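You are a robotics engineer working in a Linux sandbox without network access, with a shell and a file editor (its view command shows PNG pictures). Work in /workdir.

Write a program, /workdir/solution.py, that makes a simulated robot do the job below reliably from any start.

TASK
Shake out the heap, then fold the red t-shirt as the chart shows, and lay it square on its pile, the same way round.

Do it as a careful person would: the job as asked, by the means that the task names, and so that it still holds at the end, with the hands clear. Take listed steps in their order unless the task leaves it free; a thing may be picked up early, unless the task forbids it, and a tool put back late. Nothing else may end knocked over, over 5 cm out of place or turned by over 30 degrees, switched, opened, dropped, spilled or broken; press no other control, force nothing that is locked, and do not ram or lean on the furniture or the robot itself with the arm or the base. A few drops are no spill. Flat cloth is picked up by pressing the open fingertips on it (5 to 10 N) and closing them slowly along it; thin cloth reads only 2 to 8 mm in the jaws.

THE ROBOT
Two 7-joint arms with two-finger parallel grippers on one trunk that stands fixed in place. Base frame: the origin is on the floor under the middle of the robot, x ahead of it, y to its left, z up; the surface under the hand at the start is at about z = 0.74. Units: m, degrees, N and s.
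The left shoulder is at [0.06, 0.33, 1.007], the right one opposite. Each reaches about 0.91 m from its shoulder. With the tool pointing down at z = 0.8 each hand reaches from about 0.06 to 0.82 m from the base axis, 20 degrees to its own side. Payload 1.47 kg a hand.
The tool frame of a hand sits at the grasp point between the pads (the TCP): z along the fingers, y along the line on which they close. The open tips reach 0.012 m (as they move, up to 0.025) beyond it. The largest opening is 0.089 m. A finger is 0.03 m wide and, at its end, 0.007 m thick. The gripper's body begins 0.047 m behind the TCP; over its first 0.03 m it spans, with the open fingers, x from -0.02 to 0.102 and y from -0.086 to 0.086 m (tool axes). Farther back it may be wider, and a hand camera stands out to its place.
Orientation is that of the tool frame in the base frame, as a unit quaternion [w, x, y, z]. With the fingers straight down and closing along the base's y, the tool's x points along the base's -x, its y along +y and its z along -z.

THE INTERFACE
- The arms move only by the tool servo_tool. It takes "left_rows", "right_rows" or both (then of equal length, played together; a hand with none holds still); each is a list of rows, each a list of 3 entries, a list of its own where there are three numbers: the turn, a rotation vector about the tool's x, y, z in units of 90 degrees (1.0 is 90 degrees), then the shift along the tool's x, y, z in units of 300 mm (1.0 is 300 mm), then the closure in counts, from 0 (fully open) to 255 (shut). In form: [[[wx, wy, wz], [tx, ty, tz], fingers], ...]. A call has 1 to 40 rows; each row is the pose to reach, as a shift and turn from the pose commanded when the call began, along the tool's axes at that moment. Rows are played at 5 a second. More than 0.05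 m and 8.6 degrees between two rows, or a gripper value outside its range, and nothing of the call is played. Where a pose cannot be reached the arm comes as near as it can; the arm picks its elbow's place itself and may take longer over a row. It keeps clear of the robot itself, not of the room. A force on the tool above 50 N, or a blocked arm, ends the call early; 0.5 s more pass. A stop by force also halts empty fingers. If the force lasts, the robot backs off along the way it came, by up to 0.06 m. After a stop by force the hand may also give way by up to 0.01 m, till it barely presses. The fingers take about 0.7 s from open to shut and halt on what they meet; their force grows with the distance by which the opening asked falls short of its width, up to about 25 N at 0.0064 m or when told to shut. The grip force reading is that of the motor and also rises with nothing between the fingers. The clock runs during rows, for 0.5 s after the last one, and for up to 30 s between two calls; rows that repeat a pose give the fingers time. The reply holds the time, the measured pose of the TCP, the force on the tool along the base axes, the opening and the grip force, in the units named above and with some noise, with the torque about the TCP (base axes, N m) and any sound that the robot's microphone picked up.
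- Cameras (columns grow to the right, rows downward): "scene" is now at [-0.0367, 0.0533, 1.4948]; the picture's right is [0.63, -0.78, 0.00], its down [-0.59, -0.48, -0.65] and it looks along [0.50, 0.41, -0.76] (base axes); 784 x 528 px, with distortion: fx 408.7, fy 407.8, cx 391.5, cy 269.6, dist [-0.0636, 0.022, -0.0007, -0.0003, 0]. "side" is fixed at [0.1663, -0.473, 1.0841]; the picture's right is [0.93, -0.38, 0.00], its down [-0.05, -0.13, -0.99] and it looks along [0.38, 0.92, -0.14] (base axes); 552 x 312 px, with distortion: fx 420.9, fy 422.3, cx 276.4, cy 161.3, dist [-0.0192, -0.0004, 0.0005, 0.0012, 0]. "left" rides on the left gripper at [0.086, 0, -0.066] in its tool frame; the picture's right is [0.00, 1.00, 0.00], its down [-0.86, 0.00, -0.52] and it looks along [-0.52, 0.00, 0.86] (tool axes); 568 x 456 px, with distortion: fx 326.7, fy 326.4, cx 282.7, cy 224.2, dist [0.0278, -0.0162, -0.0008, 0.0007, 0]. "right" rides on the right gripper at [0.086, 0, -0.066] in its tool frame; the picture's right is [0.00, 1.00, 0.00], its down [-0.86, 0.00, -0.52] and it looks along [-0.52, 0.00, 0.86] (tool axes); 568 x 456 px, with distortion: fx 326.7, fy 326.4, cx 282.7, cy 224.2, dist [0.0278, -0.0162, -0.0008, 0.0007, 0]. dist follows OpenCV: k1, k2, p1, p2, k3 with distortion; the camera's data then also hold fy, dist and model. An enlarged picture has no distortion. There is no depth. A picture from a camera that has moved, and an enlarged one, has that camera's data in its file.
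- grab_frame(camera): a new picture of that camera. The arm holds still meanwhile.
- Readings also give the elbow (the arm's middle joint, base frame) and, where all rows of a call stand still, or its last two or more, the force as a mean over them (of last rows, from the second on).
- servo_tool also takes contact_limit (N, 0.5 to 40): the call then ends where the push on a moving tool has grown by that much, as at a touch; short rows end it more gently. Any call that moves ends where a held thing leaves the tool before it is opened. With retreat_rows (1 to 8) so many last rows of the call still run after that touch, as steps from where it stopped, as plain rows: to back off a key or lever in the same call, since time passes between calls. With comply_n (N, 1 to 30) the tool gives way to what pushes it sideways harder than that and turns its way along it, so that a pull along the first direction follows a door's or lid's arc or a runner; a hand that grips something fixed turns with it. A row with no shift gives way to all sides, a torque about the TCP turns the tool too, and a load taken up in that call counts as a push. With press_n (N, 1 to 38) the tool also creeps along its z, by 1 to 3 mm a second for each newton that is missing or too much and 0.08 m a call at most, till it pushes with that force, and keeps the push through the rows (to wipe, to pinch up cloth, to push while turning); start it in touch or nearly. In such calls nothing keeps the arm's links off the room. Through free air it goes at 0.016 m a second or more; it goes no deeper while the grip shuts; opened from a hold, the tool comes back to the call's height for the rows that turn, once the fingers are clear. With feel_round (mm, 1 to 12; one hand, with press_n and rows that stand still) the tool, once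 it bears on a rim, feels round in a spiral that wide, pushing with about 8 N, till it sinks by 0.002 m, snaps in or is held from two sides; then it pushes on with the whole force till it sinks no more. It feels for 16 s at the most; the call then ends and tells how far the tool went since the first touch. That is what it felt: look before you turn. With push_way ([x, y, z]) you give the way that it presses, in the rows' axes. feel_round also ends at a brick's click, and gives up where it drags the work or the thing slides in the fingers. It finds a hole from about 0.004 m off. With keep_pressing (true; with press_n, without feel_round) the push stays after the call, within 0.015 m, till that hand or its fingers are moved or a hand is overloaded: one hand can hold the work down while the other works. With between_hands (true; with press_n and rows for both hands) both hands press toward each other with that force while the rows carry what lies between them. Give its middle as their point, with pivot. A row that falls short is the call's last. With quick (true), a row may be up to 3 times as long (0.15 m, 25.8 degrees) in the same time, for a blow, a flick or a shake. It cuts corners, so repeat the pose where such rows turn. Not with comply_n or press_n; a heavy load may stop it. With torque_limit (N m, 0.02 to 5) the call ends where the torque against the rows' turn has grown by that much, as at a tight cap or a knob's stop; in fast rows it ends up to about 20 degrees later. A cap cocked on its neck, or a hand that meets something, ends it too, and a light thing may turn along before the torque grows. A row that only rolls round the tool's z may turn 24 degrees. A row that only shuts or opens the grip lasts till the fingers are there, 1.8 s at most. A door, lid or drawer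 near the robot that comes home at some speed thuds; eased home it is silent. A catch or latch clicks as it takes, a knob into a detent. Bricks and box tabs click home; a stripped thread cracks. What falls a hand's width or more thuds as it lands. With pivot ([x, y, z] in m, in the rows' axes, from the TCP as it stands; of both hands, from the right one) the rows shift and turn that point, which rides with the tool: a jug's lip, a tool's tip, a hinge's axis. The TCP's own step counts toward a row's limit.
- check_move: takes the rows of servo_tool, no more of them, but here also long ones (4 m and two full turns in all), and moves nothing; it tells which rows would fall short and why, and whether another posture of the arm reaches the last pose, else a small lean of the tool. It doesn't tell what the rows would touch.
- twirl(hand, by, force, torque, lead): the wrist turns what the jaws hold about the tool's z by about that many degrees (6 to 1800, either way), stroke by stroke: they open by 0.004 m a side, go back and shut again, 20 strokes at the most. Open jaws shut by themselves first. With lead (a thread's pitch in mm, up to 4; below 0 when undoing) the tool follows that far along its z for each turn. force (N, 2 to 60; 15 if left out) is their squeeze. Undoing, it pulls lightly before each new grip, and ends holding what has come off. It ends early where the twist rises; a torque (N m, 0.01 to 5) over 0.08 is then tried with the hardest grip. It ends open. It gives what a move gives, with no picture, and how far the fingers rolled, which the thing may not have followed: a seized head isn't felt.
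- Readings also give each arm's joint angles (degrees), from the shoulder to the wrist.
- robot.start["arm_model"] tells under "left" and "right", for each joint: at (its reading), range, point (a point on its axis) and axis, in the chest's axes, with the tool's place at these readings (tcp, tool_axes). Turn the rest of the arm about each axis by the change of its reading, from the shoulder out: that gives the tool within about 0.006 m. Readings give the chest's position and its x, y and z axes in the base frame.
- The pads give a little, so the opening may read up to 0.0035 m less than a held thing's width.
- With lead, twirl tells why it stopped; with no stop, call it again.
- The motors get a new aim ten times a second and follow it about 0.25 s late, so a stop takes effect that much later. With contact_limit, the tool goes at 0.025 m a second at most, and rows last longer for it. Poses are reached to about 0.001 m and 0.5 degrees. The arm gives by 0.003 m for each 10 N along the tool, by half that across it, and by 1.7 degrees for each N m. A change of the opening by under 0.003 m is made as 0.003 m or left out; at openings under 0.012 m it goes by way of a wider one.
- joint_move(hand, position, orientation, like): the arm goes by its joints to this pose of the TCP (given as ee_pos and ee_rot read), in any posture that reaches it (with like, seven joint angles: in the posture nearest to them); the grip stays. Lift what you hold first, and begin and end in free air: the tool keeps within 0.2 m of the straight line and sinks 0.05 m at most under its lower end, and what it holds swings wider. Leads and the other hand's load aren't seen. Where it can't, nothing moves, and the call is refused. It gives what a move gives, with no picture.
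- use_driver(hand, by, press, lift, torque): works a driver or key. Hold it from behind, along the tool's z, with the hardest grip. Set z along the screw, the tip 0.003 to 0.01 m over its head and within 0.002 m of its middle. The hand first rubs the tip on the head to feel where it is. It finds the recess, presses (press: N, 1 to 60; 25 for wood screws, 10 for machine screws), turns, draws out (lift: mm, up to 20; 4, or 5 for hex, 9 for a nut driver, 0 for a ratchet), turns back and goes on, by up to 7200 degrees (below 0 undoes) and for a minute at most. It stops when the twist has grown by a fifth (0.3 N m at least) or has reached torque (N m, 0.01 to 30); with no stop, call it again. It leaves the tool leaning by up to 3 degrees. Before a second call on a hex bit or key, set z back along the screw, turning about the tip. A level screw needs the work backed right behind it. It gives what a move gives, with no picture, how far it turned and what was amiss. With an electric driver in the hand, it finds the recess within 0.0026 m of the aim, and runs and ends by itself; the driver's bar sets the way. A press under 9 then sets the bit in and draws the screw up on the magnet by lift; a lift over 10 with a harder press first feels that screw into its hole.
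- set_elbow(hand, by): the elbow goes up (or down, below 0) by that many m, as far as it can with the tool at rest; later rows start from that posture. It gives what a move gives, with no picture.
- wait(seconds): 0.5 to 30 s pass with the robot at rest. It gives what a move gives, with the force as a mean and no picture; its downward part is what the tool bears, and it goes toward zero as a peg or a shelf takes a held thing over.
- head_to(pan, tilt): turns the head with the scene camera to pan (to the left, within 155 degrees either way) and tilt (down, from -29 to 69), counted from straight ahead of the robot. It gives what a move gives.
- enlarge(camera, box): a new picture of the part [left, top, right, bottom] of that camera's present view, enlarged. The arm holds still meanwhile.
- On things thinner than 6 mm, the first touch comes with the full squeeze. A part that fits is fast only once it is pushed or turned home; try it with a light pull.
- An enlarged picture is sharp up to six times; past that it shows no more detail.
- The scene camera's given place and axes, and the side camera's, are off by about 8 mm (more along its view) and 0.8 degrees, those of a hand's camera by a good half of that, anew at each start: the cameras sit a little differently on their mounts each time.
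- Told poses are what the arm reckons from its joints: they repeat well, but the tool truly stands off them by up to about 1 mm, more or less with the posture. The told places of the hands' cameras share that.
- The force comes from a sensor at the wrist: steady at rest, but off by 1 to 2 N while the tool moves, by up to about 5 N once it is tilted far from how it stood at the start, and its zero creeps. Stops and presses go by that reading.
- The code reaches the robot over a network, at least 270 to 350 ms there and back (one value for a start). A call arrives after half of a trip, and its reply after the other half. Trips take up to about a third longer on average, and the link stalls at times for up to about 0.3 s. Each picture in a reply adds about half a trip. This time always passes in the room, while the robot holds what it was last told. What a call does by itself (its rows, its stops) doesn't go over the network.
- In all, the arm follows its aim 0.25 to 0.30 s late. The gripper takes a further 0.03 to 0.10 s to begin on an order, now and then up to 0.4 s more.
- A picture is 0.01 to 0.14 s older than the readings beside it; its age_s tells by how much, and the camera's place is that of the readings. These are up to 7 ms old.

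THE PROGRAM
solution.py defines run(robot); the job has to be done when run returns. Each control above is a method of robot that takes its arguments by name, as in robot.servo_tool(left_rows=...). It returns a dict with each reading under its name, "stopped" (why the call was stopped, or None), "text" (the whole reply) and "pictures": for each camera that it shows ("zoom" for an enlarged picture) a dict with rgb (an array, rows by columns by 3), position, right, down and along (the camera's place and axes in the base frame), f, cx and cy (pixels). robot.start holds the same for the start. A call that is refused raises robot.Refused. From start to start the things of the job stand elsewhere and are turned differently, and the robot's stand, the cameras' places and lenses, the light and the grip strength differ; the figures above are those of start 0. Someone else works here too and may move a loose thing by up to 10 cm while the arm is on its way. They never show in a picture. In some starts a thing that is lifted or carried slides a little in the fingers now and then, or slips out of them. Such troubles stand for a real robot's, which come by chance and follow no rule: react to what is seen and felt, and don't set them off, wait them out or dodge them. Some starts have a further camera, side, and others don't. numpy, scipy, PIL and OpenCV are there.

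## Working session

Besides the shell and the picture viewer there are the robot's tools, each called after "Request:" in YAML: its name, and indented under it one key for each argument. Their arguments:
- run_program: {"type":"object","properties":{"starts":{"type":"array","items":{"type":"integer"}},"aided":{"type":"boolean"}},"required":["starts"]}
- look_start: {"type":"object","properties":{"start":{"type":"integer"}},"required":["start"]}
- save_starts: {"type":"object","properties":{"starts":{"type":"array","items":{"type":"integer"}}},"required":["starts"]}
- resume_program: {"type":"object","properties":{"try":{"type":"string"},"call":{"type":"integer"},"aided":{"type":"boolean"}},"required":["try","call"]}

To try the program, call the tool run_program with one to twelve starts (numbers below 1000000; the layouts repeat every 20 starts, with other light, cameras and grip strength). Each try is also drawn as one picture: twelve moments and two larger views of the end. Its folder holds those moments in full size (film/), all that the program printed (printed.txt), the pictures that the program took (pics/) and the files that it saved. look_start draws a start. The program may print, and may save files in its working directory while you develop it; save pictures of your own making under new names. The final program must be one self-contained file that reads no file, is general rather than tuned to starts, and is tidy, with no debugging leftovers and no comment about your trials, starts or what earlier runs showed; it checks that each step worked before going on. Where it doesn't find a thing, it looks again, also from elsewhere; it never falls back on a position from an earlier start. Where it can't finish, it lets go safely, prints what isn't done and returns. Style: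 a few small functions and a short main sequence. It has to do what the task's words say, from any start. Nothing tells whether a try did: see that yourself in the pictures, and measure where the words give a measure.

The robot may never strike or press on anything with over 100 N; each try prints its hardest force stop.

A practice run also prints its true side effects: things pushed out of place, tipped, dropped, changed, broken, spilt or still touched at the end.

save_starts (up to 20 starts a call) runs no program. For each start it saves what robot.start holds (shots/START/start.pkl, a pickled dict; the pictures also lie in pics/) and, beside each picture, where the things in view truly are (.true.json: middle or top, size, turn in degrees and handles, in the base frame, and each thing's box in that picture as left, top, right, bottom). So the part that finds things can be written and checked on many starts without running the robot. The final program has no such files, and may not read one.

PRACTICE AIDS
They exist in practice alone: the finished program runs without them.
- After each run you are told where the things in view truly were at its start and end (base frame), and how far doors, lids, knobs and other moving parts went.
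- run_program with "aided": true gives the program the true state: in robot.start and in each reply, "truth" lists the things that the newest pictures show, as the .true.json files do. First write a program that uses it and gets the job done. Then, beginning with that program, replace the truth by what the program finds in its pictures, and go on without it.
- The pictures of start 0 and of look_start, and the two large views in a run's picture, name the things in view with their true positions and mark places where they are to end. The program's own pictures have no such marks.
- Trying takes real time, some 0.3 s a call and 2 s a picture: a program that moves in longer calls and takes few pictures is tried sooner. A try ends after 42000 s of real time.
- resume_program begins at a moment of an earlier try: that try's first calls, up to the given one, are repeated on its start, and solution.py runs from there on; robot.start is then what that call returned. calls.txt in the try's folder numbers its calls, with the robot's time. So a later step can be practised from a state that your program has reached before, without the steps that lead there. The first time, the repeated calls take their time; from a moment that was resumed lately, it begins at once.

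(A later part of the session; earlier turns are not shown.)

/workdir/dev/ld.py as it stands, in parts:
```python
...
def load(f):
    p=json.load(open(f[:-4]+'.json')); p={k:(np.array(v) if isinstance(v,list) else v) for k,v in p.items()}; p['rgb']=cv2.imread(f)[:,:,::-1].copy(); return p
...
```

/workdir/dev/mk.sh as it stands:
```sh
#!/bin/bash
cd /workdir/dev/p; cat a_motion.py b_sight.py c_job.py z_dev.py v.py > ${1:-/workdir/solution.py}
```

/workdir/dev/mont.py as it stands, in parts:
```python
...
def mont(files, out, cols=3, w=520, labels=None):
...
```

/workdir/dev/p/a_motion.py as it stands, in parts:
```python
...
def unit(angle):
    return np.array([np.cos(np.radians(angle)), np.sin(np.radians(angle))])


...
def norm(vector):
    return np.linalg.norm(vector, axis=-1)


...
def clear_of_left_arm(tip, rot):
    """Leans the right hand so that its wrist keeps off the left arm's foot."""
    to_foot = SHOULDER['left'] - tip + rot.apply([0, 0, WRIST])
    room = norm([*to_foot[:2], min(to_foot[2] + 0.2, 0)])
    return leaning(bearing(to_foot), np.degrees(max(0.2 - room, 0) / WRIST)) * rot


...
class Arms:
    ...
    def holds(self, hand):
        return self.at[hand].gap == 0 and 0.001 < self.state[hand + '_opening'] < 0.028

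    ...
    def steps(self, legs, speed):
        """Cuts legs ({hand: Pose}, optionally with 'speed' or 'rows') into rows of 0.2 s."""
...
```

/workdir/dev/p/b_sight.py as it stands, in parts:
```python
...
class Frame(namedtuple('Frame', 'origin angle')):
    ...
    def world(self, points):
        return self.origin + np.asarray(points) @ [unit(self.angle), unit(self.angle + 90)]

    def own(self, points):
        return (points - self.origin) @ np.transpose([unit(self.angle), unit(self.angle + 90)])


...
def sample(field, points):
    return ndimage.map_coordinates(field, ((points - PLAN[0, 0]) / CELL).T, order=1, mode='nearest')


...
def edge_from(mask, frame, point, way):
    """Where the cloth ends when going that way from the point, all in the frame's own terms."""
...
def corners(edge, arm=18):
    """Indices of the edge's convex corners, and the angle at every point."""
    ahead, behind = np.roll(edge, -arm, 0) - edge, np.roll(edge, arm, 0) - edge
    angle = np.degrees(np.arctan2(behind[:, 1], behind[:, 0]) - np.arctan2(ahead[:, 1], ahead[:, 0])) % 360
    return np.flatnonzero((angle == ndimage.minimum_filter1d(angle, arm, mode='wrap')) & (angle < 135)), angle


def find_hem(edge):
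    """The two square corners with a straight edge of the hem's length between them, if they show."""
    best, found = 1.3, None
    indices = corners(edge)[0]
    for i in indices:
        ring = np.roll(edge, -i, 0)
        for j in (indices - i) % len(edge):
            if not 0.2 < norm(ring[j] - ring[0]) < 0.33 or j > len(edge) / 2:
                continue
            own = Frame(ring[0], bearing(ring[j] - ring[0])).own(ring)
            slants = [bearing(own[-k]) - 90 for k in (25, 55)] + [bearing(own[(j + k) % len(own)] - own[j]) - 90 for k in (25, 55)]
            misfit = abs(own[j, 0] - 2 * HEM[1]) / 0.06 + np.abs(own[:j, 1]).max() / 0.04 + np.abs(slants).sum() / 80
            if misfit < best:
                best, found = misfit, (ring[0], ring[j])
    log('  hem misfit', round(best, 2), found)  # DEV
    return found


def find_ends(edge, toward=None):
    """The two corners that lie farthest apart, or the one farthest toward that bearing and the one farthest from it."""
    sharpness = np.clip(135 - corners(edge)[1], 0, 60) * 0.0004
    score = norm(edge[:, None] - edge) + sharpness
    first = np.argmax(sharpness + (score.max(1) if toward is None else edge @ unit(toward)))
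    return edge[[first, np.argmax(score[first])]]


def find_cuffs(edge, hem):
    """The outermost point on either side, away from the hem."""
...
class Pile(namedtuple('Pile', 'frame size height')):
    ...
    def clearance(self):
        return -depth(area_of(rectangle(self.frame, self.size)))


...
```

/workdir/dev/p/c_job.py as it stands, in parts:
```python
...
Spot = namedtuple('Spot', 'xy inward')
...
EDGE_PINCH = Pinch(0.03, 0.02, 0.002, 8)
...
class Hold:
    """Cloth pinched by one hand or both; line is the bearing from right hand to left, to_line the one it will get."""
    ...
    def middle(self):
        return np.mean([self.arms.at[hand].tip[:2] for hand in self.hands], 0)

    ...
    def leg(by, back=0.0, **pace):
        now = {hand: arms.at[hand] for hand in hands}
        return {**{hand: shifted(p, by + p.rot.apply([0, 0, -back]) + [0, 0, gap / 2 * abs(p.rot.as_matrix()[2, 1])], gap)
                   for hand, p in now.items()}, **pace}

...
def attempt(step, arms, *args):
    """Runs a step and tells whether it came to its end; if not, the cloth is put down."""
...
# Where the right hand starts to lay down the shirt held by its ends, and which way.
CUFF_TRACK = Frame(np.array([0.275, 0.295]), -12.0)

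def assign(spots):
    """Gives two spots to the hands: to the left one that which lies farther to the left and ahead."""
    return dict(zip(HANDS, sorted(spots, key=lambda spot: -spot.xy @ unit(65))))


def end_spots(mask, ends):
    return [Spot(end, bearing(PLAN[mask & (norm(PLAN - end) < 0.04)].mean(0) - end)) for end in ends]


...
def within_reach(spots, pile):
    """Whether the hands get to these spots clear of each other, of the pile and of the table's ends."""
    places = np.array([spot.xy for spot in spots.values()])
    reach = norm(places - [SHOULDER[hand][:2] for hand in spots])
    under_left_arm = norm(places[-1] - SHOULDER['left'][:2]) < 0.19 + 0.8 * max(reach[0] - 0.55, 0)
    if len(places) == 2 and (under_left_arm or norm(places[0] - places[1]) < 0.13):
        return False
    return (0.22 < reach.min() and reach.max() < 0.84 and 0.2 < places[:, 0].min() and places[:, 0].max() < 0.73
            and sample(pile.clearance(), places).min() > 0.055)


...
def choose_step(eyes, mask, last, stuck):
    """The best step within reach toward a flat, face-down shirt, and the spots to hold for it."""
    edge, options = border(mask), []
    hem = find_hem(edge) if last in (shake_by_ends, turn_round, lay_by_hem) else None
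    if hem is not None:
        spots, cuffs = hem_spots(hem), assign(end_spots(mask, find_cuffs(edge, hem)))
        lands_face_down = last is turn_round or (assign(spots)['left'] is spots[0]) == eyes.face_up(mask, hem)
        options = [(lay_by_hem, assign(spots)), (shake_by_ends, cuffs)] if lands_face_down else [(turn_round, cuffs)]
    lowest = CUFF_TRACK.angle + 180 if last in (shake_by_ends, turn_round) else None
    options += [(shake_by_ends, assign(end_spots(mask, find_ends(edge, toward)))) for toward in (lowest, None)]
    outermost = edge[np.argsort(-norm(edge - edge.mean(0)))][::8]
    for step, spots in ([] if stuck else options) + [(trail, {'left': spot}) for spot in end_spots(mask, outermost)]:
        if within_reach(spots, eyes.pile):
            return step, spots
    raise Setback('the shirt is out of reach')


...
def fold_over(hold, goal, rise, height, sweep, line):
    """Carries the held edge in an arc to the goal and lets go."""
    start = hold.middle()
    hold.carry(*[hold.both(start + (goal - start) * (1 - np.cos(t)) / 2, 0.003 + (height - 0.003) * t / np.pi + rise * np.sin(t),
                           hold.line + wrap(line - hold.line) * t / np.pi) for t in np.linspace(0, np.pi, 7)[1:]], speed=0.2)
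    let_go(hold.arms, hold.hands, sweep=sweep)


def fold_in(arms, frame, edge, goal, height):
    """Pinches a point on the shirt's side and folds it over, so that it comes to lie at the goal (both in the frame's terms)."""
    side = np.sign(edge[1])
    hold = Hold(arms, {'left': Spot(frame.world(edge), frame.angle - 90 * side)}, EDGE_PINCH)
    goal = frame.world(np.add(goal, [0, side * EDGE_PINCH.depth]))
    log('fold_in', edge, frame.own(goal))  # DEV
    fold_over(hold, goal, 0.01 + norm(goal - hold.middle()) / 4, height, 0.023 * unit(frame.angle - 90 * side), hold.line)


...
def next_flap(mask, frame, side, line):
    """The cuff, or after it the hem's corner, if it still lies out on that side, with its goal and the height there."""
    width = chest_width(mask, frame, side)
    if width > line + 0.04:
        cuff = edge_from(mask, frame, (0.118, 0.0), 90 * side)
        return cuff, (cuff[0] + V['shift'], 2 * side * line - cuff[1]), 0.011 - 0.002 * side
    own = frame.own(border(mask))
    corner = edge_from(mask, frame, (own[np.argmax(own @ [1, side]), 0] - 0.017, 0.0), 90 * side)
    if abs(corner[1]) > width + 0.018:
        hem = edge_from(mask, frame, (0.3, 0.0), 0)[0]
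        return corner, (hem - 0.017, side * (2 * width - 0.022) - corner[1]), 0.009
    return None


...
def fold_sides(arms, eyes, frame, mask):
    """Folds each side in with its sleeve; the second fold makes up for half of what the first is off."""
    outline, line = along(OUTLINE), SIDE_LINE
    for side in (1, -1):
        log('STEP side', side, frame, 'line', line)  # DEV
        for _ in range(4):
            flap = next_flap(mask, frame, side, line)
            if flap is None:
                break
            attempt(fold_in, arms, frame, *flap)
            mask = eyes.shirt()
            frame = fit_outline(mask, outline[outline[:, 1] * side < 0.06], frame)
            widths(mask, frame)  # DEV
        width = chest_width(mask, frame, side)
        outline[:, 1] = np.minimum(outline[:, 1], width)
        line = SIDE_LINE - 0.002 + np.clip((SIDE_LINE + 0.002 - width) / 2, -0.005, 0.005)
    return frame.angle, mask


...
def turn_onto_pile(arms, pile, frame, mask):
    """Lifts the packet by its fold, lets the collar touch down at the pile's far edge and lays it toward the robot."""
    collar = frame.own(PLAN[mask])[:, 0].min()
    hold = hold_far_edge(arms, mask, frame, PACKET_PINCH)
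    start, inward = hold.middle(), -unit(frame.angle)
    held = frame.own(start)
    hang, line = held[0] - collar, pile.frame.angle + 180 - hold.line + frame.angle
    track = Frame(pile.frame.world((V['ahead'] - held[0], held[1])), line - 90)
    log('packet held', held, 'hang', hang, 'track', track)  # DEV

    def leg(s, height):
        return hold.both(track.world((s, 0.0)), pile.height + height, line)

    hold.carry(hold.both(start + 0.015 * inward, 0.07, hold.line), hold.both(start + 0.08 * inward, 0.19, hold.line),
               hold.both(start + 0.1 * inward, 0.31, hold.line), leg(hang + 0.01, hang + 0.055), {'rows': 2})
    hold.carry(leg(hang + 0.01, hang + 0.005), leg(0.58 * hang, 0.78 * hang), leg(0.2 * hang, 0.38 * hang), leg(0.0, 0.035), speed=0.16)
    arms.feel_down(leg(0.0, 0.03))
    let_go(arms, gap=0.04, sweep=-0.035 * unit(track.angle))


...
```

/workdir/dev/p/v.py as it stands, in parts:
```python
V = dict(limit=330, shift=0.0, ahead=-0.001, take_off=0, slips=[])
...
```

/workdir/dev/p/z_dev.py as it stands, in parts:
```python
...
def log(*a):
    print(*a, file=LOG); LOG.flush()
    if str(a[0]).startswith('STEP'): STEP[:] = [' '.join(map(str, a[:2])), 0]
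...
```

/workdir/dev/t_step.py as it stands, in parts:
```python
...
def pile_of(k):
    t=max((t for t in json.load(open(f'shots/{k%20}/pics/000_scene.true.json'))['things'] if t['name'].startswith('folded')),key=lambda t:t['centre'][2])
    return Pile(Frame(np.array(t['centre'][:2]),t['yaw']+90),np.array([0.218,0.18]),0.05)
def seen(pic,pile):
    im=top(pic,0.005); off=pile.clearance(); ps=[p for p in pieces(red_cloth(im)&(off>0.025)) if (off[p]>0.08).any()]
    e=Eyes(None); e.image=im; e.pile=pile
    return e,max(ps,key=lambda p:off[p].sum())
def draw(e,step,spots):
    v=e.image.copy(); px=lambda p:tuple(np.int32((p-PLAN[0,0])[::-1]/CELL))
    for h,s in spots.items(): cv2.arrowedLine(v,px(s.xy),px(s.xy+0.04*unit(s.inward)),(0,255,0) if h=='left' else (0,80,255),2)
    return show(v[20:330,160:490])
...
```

```bash
cd /workdir; python3 - <<'EOF'
import re
def sub(f,a,b):
    s=open(f).read(); assert s.count(a)==1,(f,a,s.count(a)); open(f,'w').write(s.replace(a,b))
A,B,C='dev/p/a_motion.py','dev/p/b_sight.py','dev/p/c_job.py'
sub(A,"0.001 < self.state","0.0004 < self.state")
sub(A,"max(0.2 - room, 0)","max(0.215 - room, 0)")
sub(B,"best, found = 1.3, None","best, found = 0.9, None")
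sub(B,'''def find_ends(edge, toward=None):
    """The two corners that lie farthest apart, or the one farthest toward that bearing and the one farthest from it."""
    sharpness = np.clip(135 - corners(edge)[1], 0, 60) * 0.0004
    score = norm(edge[:, None] - edge) + sharpness
    first = np.argmax(sharpness + (score.max(1) if toward is None else edge @ unit(toward)))
    return edge[[first, np.argmax(score[first])]]
''','''def find_ends(edge, toward=None):
    """Pairs of the outermost corner (toward that bearing, if given) and a corner far from it, the widest pair first."""
    indices, angles = corners(edge)
    sharpness = np.clip(135 - angles, 0, 60) * 0.0004
    score = norm(edge[:, None] - edge) + sharpness
    first = np.argmax(sharpness + (score.max(1) if toward is None else edge @ unit(toward)))
    others = sorted(indices[score[first, indices] > 0.24], key=lambda k: -score[first, k])
    return [edge[[first, other]] for other in (np.argmax(score[first]), *others)]
''')
sub(C,"np.array([0.275, 0.295])","np.array([0.27, 0.283])")
sub(C,"reach.max() < 0.84","reach.max() < 0.85")
sub(C,'''    lowest = CUFF_TRACK.angle + 180 if last in (shake_by_ends, turn_round) else None
    options += [(shake_by_ends, assign(end_spots(mask, find_ends(edge, toward)))) for toward in (lowest, None)]
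    outermost = edge[np.argsort(-norm(edge - edge.mean(0)))][::8]
    for step, spots in ([] if stuck else options) + [(trail, {'left': spot}) for spot in end_spots(mask, outermost)]:
''','''    if stuck:
        options = options[:last is not lay_by_hem]
    else:
        lowest = CUFF_TRACK.angle + 180 if last in (shake_by_ends, turn_round) else None
        options += [(shake_by_ends, assign(end_spots(mask, ends))) for ends in find_ends(edge, lowest) + find_ends(edge)]
    outermost = edge[np.argsort(-norm(edge - edge.mean(0)))][::8]
    for step, spots in options + [(trail, {'left': spot}) for spot in end_spots(mask, outermost)]:
''')
sub(C,'''def fold_in(arms, frame, edge, goal, height):
    """Pinches a point on the shirt's side and folds it over, so that it comes to lie at the goal (both in the frame's terms)."""
    side = np.sign(edge[1])
    hold = Hold(arms, {'left': Spot(frame.world(edge), frame.angle - 90 * side)}, EDGE_PINCH)
    goal = frame.world(np.add(goal, [0, side * EDGE_PINCH.depth]))
    log('fold_in', edge, frame.own(goal))  # DEV
    fold_over(hold, goal, 0.01 + norm(goal - hold.middle()) / 4, height, 0.023 * unit(frame.angle - 90 * side), hold.line)
''','''def fold_in(arms, pile, frame, edge, goal, height):
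    """Pinches the shirt's side, clear of the pile, and folds that point of its edge over to the goal (both in the frame's terms)."""
    side = np.sign(edge[1])
    spot = Spot(frame.world(edge), frame.angle - 90 * side)
    pinch = EDGE_PINCH._replace(depth=EDGE_PINCH.depth + np.clip(0.063 - sample(pile.clearance(), spot.xy[None])[0], 0, 0.02))
    hold = Hold(arms, {'left': spot}, pinch)
    goal = frame.world(np.add(goal, [0, side * pinch.depth]))
    log('fold_in', edge, frame.own(goal)); log('  depth', pinch.depth)  # DEV
    fold_over(hold, goal, 0.01 + norm(goal - hold.middle()) / 4, height, (pinch.depth + 0.003) * unit(spot.inward), hold.line)
''')
sub(C,"attempt(fold_in, arms, frame, *flap)","attempt(fold_in, arms, eyes.pile, frame, *flap)")
sub(C,'''    if abs(corner[1]) > width + 0.018:
        hem = edge_from(mask, frame, (0.3, 0.0), 0)[0]
        return corner, (hem - 0.017, side * (2 * width - 0.022) - corner[1]), 0.009
''','''    if abs(corner[1]) > V['flare'][int(side < 0)]:
        hem = edge_from(mask, frame, (0.3, 0.0), 0)[0]
        return corner, (hem - 0.017, 2 * side * V['taper'][int(side < 0)] - corner[1]), 0.009
''')
sub(C,"(V['ahead'] - held[0], held[1])","(V['ahead'] - held[0], held[1] + V['left'])")
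sub(C,"leg(hang + 0.01, hang + 0.055), {'rows': 2})","leg(hang + 0.01, hang + 0.055), {'rows': 2}, speed=V['carry'])")
EOF
cat dev/t_step.py
```

```text
import sys,pickle; sys.path.insert(0,'/workdir/dev')
from st import *
def pile_of(k):
    t=max((t for t in json.load(open(f'shots/{k%20}/pics/000_scene.true.json'))['things'] if t['name'].startswith('folded')),key=lambda t:t['centre'][2])
    return Pile(Frame(np.array(t['centre'][:2]),t['yaw']+90),np.array([0.218,0.18]),0.05)
def seen(pic,pile):
    im=top(pic,0.005); off=pile.clearance(); ps=[p for p in pieces(red_cloth(im)&(off>0.025)) if (off[p]>0.08).any()]
    e=Eyes(None); e.image=im; e.pile=pile
    return e,max(ps,key=lambda p:off[p].sum())
def draw(e,step,spots):
    v=e.image.copy(); px=lambda p:tuple(np.int32((p-PLAN[0,0])[::-1]/CELL))
    for h,s in spots.items(): cv2.arrowedLine(v,px(s.xy),px(s.xy+0.04*unit(s.inward)),(0,255,0) if h=='left' else (0,80,255),2)
    return show(v[20:330,160:490])
if __name__=='__main__':
    ims=[];labs=[]
    for k in range(20):
        ds=[d for r in ('011','010','009') for d in glob.glob(f'runs/{r}_start{k}')]
        pic=load(steps(ds[0])[3][1]) if ds and '009' not in ds[0] else pickle.load(open(f'shots/{k}/start.pkl','rb'))['pictures']['scene']
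        e,m=seen(pic,pile_of(k)); step,spots=choose_step(e,m,None,False); ims.append(draw(e,step,spots)); labs.append(f'{k} {step.__name__[:8]}')
    for d in sorted(glob.glob('runs/011_start*'),key=lambda d:int(d.split('start')[1])):
        k=int(d.split('start')[1]); e,m=seen(load(steps(d)[4][1]),pile_of(k)); step,spots=choose_step(e,m,shake_by_ends,False); ims.append(draw(e,step,spots)); labs.append(f'{k} {step.__name__[:8]}')
    mont(ims,'dev/m1.png',8,220,labs)
```

```bash
cd /workdir; cat > dev/p/v.py <<'EOF'
V = dict(limit=330, shift=0.0, ahead=0.0, left=-0.003, carry=0.22, flare=(0.096, 0.088), taper=(0.073, 0.066), take_off=0, slips=[])
def variant(k):
    return {
     0: dict(carry=0.4), 2: dict(carry=0.4), 7: dict(carry=0.4), 3: dict(carry=0.4), 8: dict(carry=0.4), 15: dict(carry=0.4),
    }.get(k, {})
EOF
cat > dev/t_rec.py <<'EOF'
import sys; sys.path.insert(0,'/workdir/dev')
from t_step import *
ims=[];labs=[]
for s in sys.argv[2].split(','):
    S=steps(f'runs/{sys.argv[1]}_start{s}')
    for (n,f) in S[4:]:
        name=re.sub(r'\d*\+\d+$','',n)
        if name not in('shake_by_ends','trail','turn_round','lay_by_hem'): continue
        e,m=seen(load(f),pile_of(int(s))); step,spots=choose_step(e,m,globals()[name],False); ims.append(draw(e,step,spots)); labs.append(f'{s} {n[:4]}>{step.__name__[:8]}')
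mont(ims,'dev/m1.png',8,235,labs)
EOF
python3 dev/t_rec.py 013 41,49,51,54,58
```

```text
(no output)
```

View /workdir/dev/m1.png

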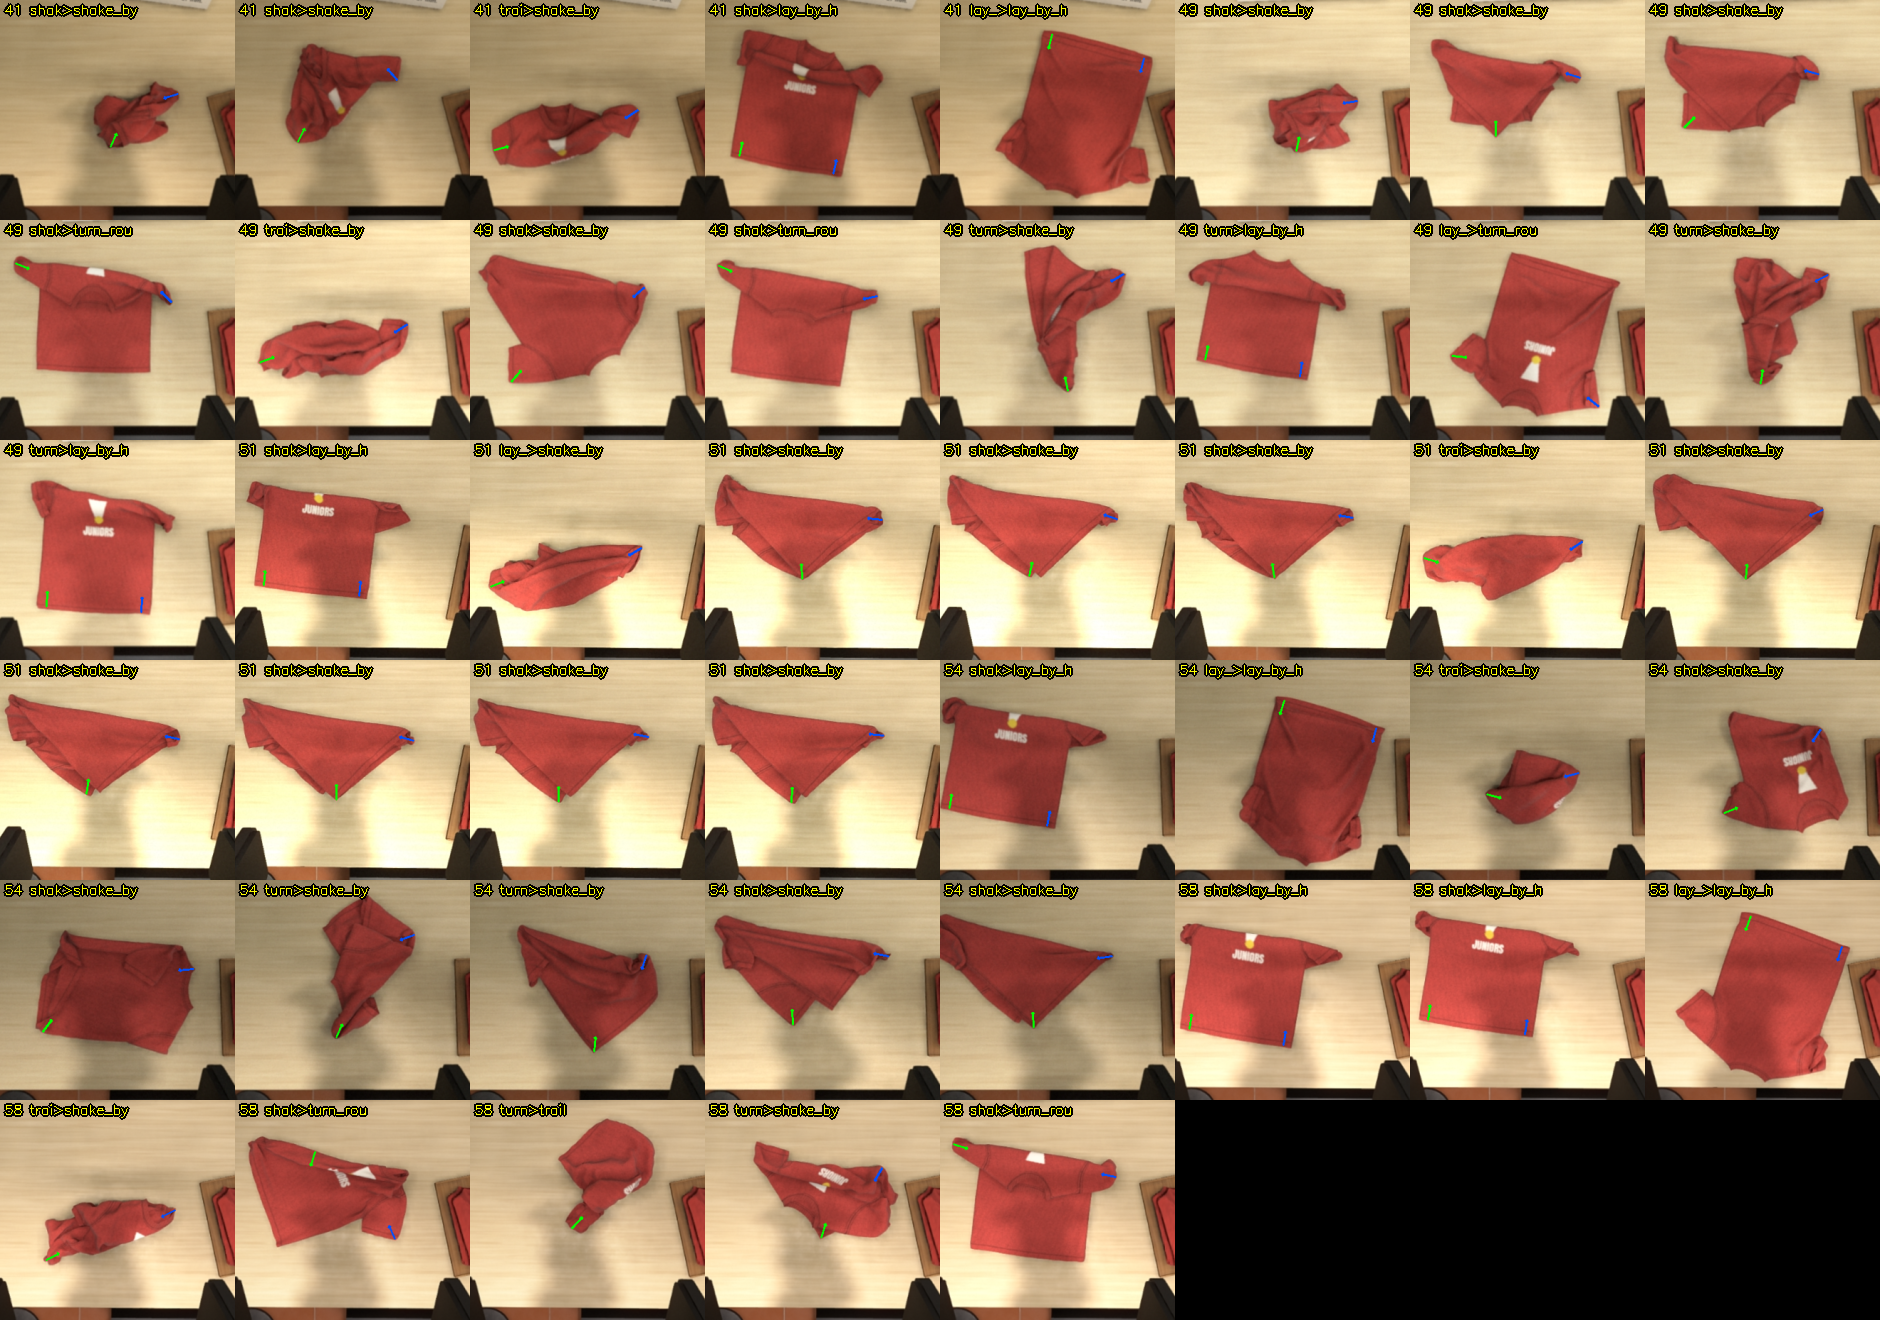

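```bash
cd /workdir; bash dev/mk.sh; timeout 500 python3 dev/mock.py 0,200,0 2>&1 | tail -5; grep "^STEP\|SETB\|fold_in\|depth\|on pile" /tmp/m/0_200_0/log.txt | cut -c1-150
```

```text
trial 0 200 0 {'edges_mm': [-13.0, -20.0, 0.0, 5.0], 'top': 0.832, 'neck': [0.009, 0.107], 'chest_z': 0.804, 'maxf': 4, 't': 169, 'busy': 118} real 94
STEP shake_by_ends0 {'left': (array([0.616, 0.668]), -117), 'right': (array([0.5  , 0.239]), 84)}
STEP lay_by_hem1 {'left': (array([0.309, 0.639]), -8), 'right': (array([0.277, 0.398]), -8)}
STEP side 1 Frame(origin=array([0.241, 0.472]), angle=np.float64(-15.787056985233749)) line 0.086
fold_in [0.118 0.175] [0.118 0.017]
  depth 0.02
STEP side -1 Frame(origin=array([0.241, 0.479]), angle=np.float64(-16.43196293815537)) line 0.089
fold_in [ 0.118 -0.179] [ 0.118 -0.019]
  depth 0.02
fold_in [ 0.368 -0.138] [ 0.408 -0.014]
  depth 0.02
STEP hem fold
STEP packet
STEP turn
STEP end
on pile edges [-0.111 -0.092  0.117  0.092] ball [-0.027 -0.004]
```

Request:
run_program:
  starts: [60,62,67,63,68,75,73,78,66,61,70,79]
  aided: true

```text
start 60: the program ran to its end; ended at 209 s after 109 calls; force stops 0; side effects: none; picture: runs/015_start60/film.png
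truly, at the start (base frame, m): red t-shirt middle [0.443, 0.434, 0.772], its own corners (two of the hem, then the upper outer ends) [[0.364, 0.43, 0.741], [0.436, 0.439, 0.741], [0.492, 0.336, 0.741], [0.388, 0.511, 0.741]], the middle of its top edge [0.527, 0.412, 0.745], 20% lying open; folded red t-shirt middle [0.465, 0.06, 0.779], turned -86.0 degrees; folded red t-shirt middle [0.477, 0.066, 0.758], turned -89.0 degrees; shirt board middle [0.47, 0.065, 0.746], turned -87.0 degrees
truly, at the end (base frame, m): red t-shirt middle [0.454, 0.059, 0.804], its own corners (two of the hem, then the upper outer ends) [[0.518, 0.1, 0.795], [0.53, 0.0, 0.796], [0.494, 0.087, 0.802], [0.523, 0.033, 0.807]], the middle of its top edge [0.582, 0.072, 0.789], 29% lying open; folded red t-shirt middle [0.465, 0.06, 0.779], turned -86.0 degrees; folded red t-shirt middle [0.477, 0.066, 0.758], turned -89.0 degrees; shirt board middle [0.47, 0.065, 0.746], turned -87.0 degrees

start 62: the program ran to its end; ended at 212 s after 106 calls; force stops 0; side effects: none; picture: runs/015_start62/film.png
truly, at the start (base frame, m): red t-shirt middle [0.443, 0.434, 0.772], its own corners (two of the hem, then the upper outer ends) [[0.364, 0.43, 0.741], [0.436, 0.439, 0.741], [0.492, 0.336, 0.741], [0.388, 0.511, 0.741]], the middle of its top edge [0.527, 0.412, 0.745], 20% lying open; folded red t-shirt middle [0.457, 0.074, 0.779], turned -86.0 degrees; folded red t-shirt middle [0.469, 0.08, 0.758], turned -89.0 degrees; shirt board middle [0.461, 0.079, 0.746], turned -88.0 degrees
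truly, at the end (base frame, m): red t-shirt middle [0.447, 0.068, 0.804], its own corners (two of the hem, then the upper outer ends) [[0.515, 0.123, 0.791], [0.517, 0.01, 0.795], [0.482, 0.072, 0.805], [0.501, 0.047, 0.812]], the middle of its top edge [0.579, 0.069, 0.787], 30% lying open; folded red t-shirt middle [0.457, 0.074, 0.779], turned -86.0 degrees; folded red t-shirt middle [0.469, 0.08, 0.758], turned -89.0 degrees

start 67: the program ran to its end; ended at 340 s after 153 calls; force stops 0; side effects: none; picture: runs/015_start67/film.png
truly, at the start (base frame, m): red t-shirt middle [0.443, 0.434, 0.772], its own corners (two of the hem, then the upper outer ends) [[0.364, 0.43, 0.741], [0.436, 0.439, 0.741], [0.492, 0.336, 0.741], [0.388, 0.511, 0.741]], the middle of its top edge [0.527, 0.412, 0.745], 20% lying open; folded red t-shirt middle [0.456, 0.071, 0.779], turned -63.0 degrees; folded red t-shirt middle [0.463, 0.076, 0.758], turned -66.0 degrees; shirt board middle [0.458, 0.077, 0.746], turned -65.0 degrees
truly, at the end (base frame, m): red t-shirt middle [0.403, 0.537, 0.758], its own corners (two of the hem, then the upper outer ends) [[0.512, 0.375, 0.742], [0.515, 0.449, 0.742], [0.401, 0.67, 0.767], [0.299, 0.605, 0.755]], the middle of its top edge [0.335, 0.637, 0.744], 39% lying open; folded red t-shirt middle [0.456, 0.071, 0.779], turned -63.0 degrees; folded red t-shirt middle [0.463, 0.076, 0.758], turned -66.0 degrees

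start 63: the program ran to its end; ended at 278 s after 135 calls; force stops 0; side effects: none; picture: runs/015_start63/film.png
truly, at the start (base frame, m): red t-shirt middle [0.437, 0.416, 0.772], its own corners (two of the hem, then the upper outer ends) [[0.516, 0.42, 0.741], [0.444, 0.411, 0.741], [0.388, 0.514, 0.741], [0.492, 0.339, 0.741]], the middle of its top edge [0.353, 0.438, 0.745], 20% lying open; folded red t-shirt middle [0.352, 0.03, 0.779], turned -89.0 degrees; folded red t-shirt middle [0.362, 0.034, 0.758], turned -92.0 degrees; shirt board middle [0.358, 0.035, 0.746], turned -90.0 degrees
truly, at the end (base frame, m): red t-shirt middle [0.342, 0.025, 0.803], its own corners (two of the hem, then the upper outer ends) [[0.43, 0.084, 0.791], [0.411, -0.031, 0.802], [0.344, 0.063, 0.799], [0.378, 0.016, 0.804]], the middle of its top edge [0.468, 0.007, 0.791], 30% lying open; folded red t-shirt middle [0.353, 0.03, 0.779], turned -89.0 degrees; folded red t-shirt middle [0.363, 0.034, 0.758], turned -92.0 degrees; shirt board middle [0.358, 0.035, 0.746], turned -90.0 degrees

start 68: the program ran to its end; ended at 265 s after 124 calls; force stops 0; side effects: none; picture: runs/015_start68/film.png
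truly, at the start (base frame, m): red t-shirt middle [0.437, 0.416, 0.772], its own corners (two of the hem, then the upper outer ends) [[0.516, 0.42, 0.741], [0.444, 0.411, 0.741], [0.388, 0.514, 0.741], [0.492, 0.339, 0.741]], the middle of its top edge [0.353, 0.438, 0.745], 20% lying open; folded red t-shirt middle [0.482, 0.077, 0.779], turned -101.0 degrees; folded red t-shirt middle [0.491, 0.075, 0.758], turned -104.0 degrees; shirt board middle [0.488, 0.081, 0.746], turned -102.0 degrees
truly, at the end (base frame, m): red t-shirt middle [0.472, 0.076, 0.805], its own corners (two of the hem, then the upper outer ends) [[0.526, 0.077, 0.796], [0.552, 0.003, 0.799], [0.507, 0.116, 0.811], [0.499, 0.037, 0.813]], the middle of its top edge [0.591, 0.031, 0.79], 29% lying open; folded red t-shirt middle [0.482, 0.077, 0.779], turned -101.0 degrees; folded red t-shirt middle [0.491, 0.075, 0.758], turned -104.0 degrees

start 75: the program ran to its end; ended at 247 s after 125 calls; force stops 0; side effects: none; picture: runs/015_start75/film.png
truly, at the start (base frame, m): red t-shirt middle [0.437, 0.416, 0.772], its own corners (two of the hem, then the upper outer ends) [[0.516, 0.421, 0.741], [0.444, 0.412, 0.741], [0.387, 0.514, 0.741], [0.492, 0.339, 0.741]], the middle of its top edge [0.353, 0.438, 0.745], 20% lying open; folded red t-shirt middle [0.495, 0.072, 0.779], turned -90.0 degrees; folded red t-shirt middle [0.505, 0.075, 0.758], turned -93.0 degrees; shirt board middle [0.501, 0.076, 0.746], turned -91.0 degrees
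truly, at the end (base frame, m): red t-shirt middle [0.483, 0.07, 0.803], its own corners (two of the hem, then the upper outer ends) [[0.541, 0.133, 0.793], [0.554, -0.04, 0.791], [0.505, 0.101, 0.805], [0.544, 0.038, 0.805]], the middle of its top edge [0.615, 0.068, 0.789], 31% lying open; folded red t-shirt middle [0.495, 0.072, 0.779], turned -90.0 degrees; folded red t-shirt middle [0.505, 0.075, 0.758], turned -93.0 degrees

start 73: the program ran to its end; ended at 268 s after 132 calls; force stops 0; side effects: none; picture: runs/015_start73/film.png
truly, at the start (base frame, m): red t-shirt middle [0.437, 0.416, 0.772], its own corners (two of the hem, then the upper outer ends) [[0.516, 0.42, 0.741], [0.444, 0.411, 0.741], [0.388, 0.514, 0.741], [0.492, 0.339, 0.741]], the middle of its top edge [0.353, 0.438, 0.745], 20% lying open; folded red t-shirt middle [0.464, 0.084, 0.779], turned -80.0 degrees; folded red t-shirt middle [0.475, 0.095, 0.758], turned -83.0 degrees; shirt board middle [0.468, 0.089, 0.746], turned -82.0 degrees
truly, at the end (base frame, m): red t-shirt middle [0.458, 0.078, 0.803], its own corners (two of the hem, then the upper outer ends) [[0.529, 0.13, 0.794], [0.535, 0.022, 0.801], [0.493, 0.122, 0.802], [0.514, 0.05, 0.805]], the middle of its top edge [0.576, 0.101, 0.79], 29% lying open; folded red t-shirt middle [0.464, 0.084, 0.779], turned -80.0 degrees; folded red t-shirt middle [0.475, 0.095, 0.758], turned -83.0 degrees

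start 78: the program ran to its end; ended at 220 s after 110 calls; force stops 0; side effects: none; picture: runs/015_start78/film.png
truly, at the start (base frame, m): red t-shirt middle [0.443, 0.434, 0.772], its own corners (two of the hem, then the upper outer ends) [[0.364, 0.43, 0.741], [0.436, 0.439, 0.741], [0.492, 0.336, 0.741], [0.388, 0.511, 0.741]], the middle of its top edge [0.527, 0.412, 0.745], 20% lying open; folded red t-shirt middle [0.426, 0.069, 0.779], turned -77.0 degrees; folded red t-shirt middle [0.437, 0.081, 0.758], turned -80.0 degrees; shirt board middle [0.43, 0.074, 0.746], turned -78.0 degrees
truly, at the end (base frame, m): red t-shirt middle [0.42, 0.066, 0.804], its own corners (two of the hem, then the upper outer ends) [[0.479, 0.107, 0.792], [0.511, 0.047, 0.797], [0.431, 0.112, 0.812], [0.487, 0.084, 0.816]], the middle of its top edge [0.546, 0.086, 0.785], 29% lying open; folded red t-shirt middle [0.426, 0.069, 0.779], turned -77.0 degrees; folded red t-shirt middle [0.437, 0.081, 0.758], turned -80.0 degrees; shirt board middle [0.43, 0.075, 0.746], turned -78.0 degrees

start 66: the program ran to its end; ended at 274 s after 138 calls; force stops 0; side effects: none; picture: runs/015_start66/film.png
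truly, at the start (base frame, m): red t-shirt middle [0.437, 0.416, 0.772], its own corners (two of the hem, then the upper outer ends) [[0.516, 0.421, 0.741], [0.444, 0.412, 0.741], [0.387, 0.514, 0.741], [0.492, 0.339, 0.741]], the middle of its top edge [0.353, 0.438, 0.745], 20% lying open; folded red t-shirt middle [0.403, 0.077, 0.779], turned -106.0 degrees; folded red t-shirt middle [0.413, 0.078, 0.758], turned -108.0 degrees; shirt board middle [0.41, 0.08, 0.746], turned -107.0 degrees
truly, at the end (base frame, m): red t-shirt middle [0.391, 0.079, 0.804], its own corners (two of the hem, then the upper outer ends) [[0.453, 0.095, 0.791], [0.449, 0.0, 0.792], [0.44, 0.088, 0.796], [0.415, 0.036, 0.805]], the middle of its top edge [0.517, 0.037, 0.789], 30% lying open; folded red t-shirt middle [0.403, 0.077, 0.779], turned -106.0 degrees; folded red t-shirt middle [0.413, 0.078, 0.758], turned -108.0 degrees

start 61: the program ran to its end; ended at 222 s after 111 calls; force stops 0; side effects: none; picture: runs/015_start61/film.png
truly, at the start (base frame, m): red t-shirt middle [0.443, 0.434, 0.772], its own corners (two of the hem, then the upper outer ends) [[0.364, 0.43, 0.741], [0.436, 0.439, 0.741], [0.492, 0.336, 0.741], [0.388, 0.511, 0.741]], the middle of its top edge [0.527, 0.412, 0.745], 20% lying open; folded red t-shirt middle [0.392, 0.055, 0.779], turned -74.0 degrees; folded red t-shirt middle [0.402, 0.066, 0.758], turned -77.0 degrees; shirt board middle [0.396, 0.06, 0.746], turned -75.0 degrees
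truly, at the end (base frame, m): red t-shirt middle [0.377, 0.052, 0.806], its own corners (two of the hem, then the upper outer ends) [[0.461, 0.091, 0.791], [0.475, 0.023, 0.805], [0.408, 0.067, 0.807], [0.423, 0.068, 0.807]], the middle of its top edge [0.498, 0.089, 0.791], 28% lying open; folded red t-shirt middle [0.392, 0.055, 0.779], turned -74.0 degrees; folded red t-shirt middle [0.402, 0.066, 0.758], turned -77.0 degrees; shirt board middle [0.396, 0.06, 0.746], turned -75.0 degrees

start 70: the program ran to its end; ended at 285 s after 134 calls; force stops 0; side effects: none; picture: runs/015_start70/film.png
truly, at the start (base frame, m): red t-shirt middle [0.437, 0.416, 0.772], its own corners (two of the hem, then the upper outer ends) [[0.516, 0.421, 0.741], [0.444, 0.412, 0.741], [0.387, 0.514, 0.741], [0.492, 0.339, 0.741]], the middle of its top edge [0.353, 0.438, 0.745], 20% lying open; folded red t-shirt middle [0.474, 0.077, 0.779], turned -92.0 degrees; folded red t-shirt middle [0.484, 0.077, 0.758], turned -95.0 degrees; shirt board middle [0.48, 0.081, 0.746], turned -94.0 degrees
truly, at the end (base frame, m): red t-shirt middle [0.47, 0.074, 0.803], its own corners (two of the hem, then the upper outer ends) [[0.542, 0.104, 0.8], [0.552, 0.018, 0.804], [0.49, 0.099, 0.811], [0.489, 0.051, 0.807]], the middle of its top edge [0.592, 0.066, 0.784], 28% lying open; folded red t-shirt middle [0.474, 0.077, 0.779], turned -92.0 degrees; folded red t-shirt middle [0.484, 0.077, 0.758], turned -95.0 degrees

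start 79: the program ran to its end; ended at 277 s after 133 calls; force stops 0; side effects: none; picture: runs/015_start79/film.png
truly, at the start (base frame, m): red t-shirt middle [0.437, 0.416, 0.772], its own corners (two of the hem, then the upper outer ends) [[0.516, 0.42, 0.741], [0.444, 0.411, 0.741], [0.388, 0.514, 0.741], [0.492, 0.339, 0.741]], the middle of its top edge [0.353, 0.438, 0.745], 20% lying open; folded red t-shirt middle [0.482, 0.055, 0.779], turned -86.0 degrees; folded red t-shirt middle [0.495, 0.062, 0.758], turned -88.0 degrees; shirt board middle [0.487, 0.06, 0.746], turned -87.0 degrees
truly, at the end (base frame, m): red t-shirt middle [0.476, 0.049, 0.804], its own corners (two of the hem, then the upper outer ends) [[0.542, 0.113, 0.799], [0.548, -0.003, 0.795], [0.507, 0.085, 0.811], [0.521, 0.037, 0.802]], the middle of its top edge [0.608, 0.045, 0.779], 29% lying open; folded red t-shirt middle [0.482, 0.055, 0.779], turned -86.0 degrees; folded red t-shirt middle [0.495, 0.062, 0.758], turned -88.0 degrees; shirt board middle [0.487, 0.06, 0.746], turned -87.0 degrees
```

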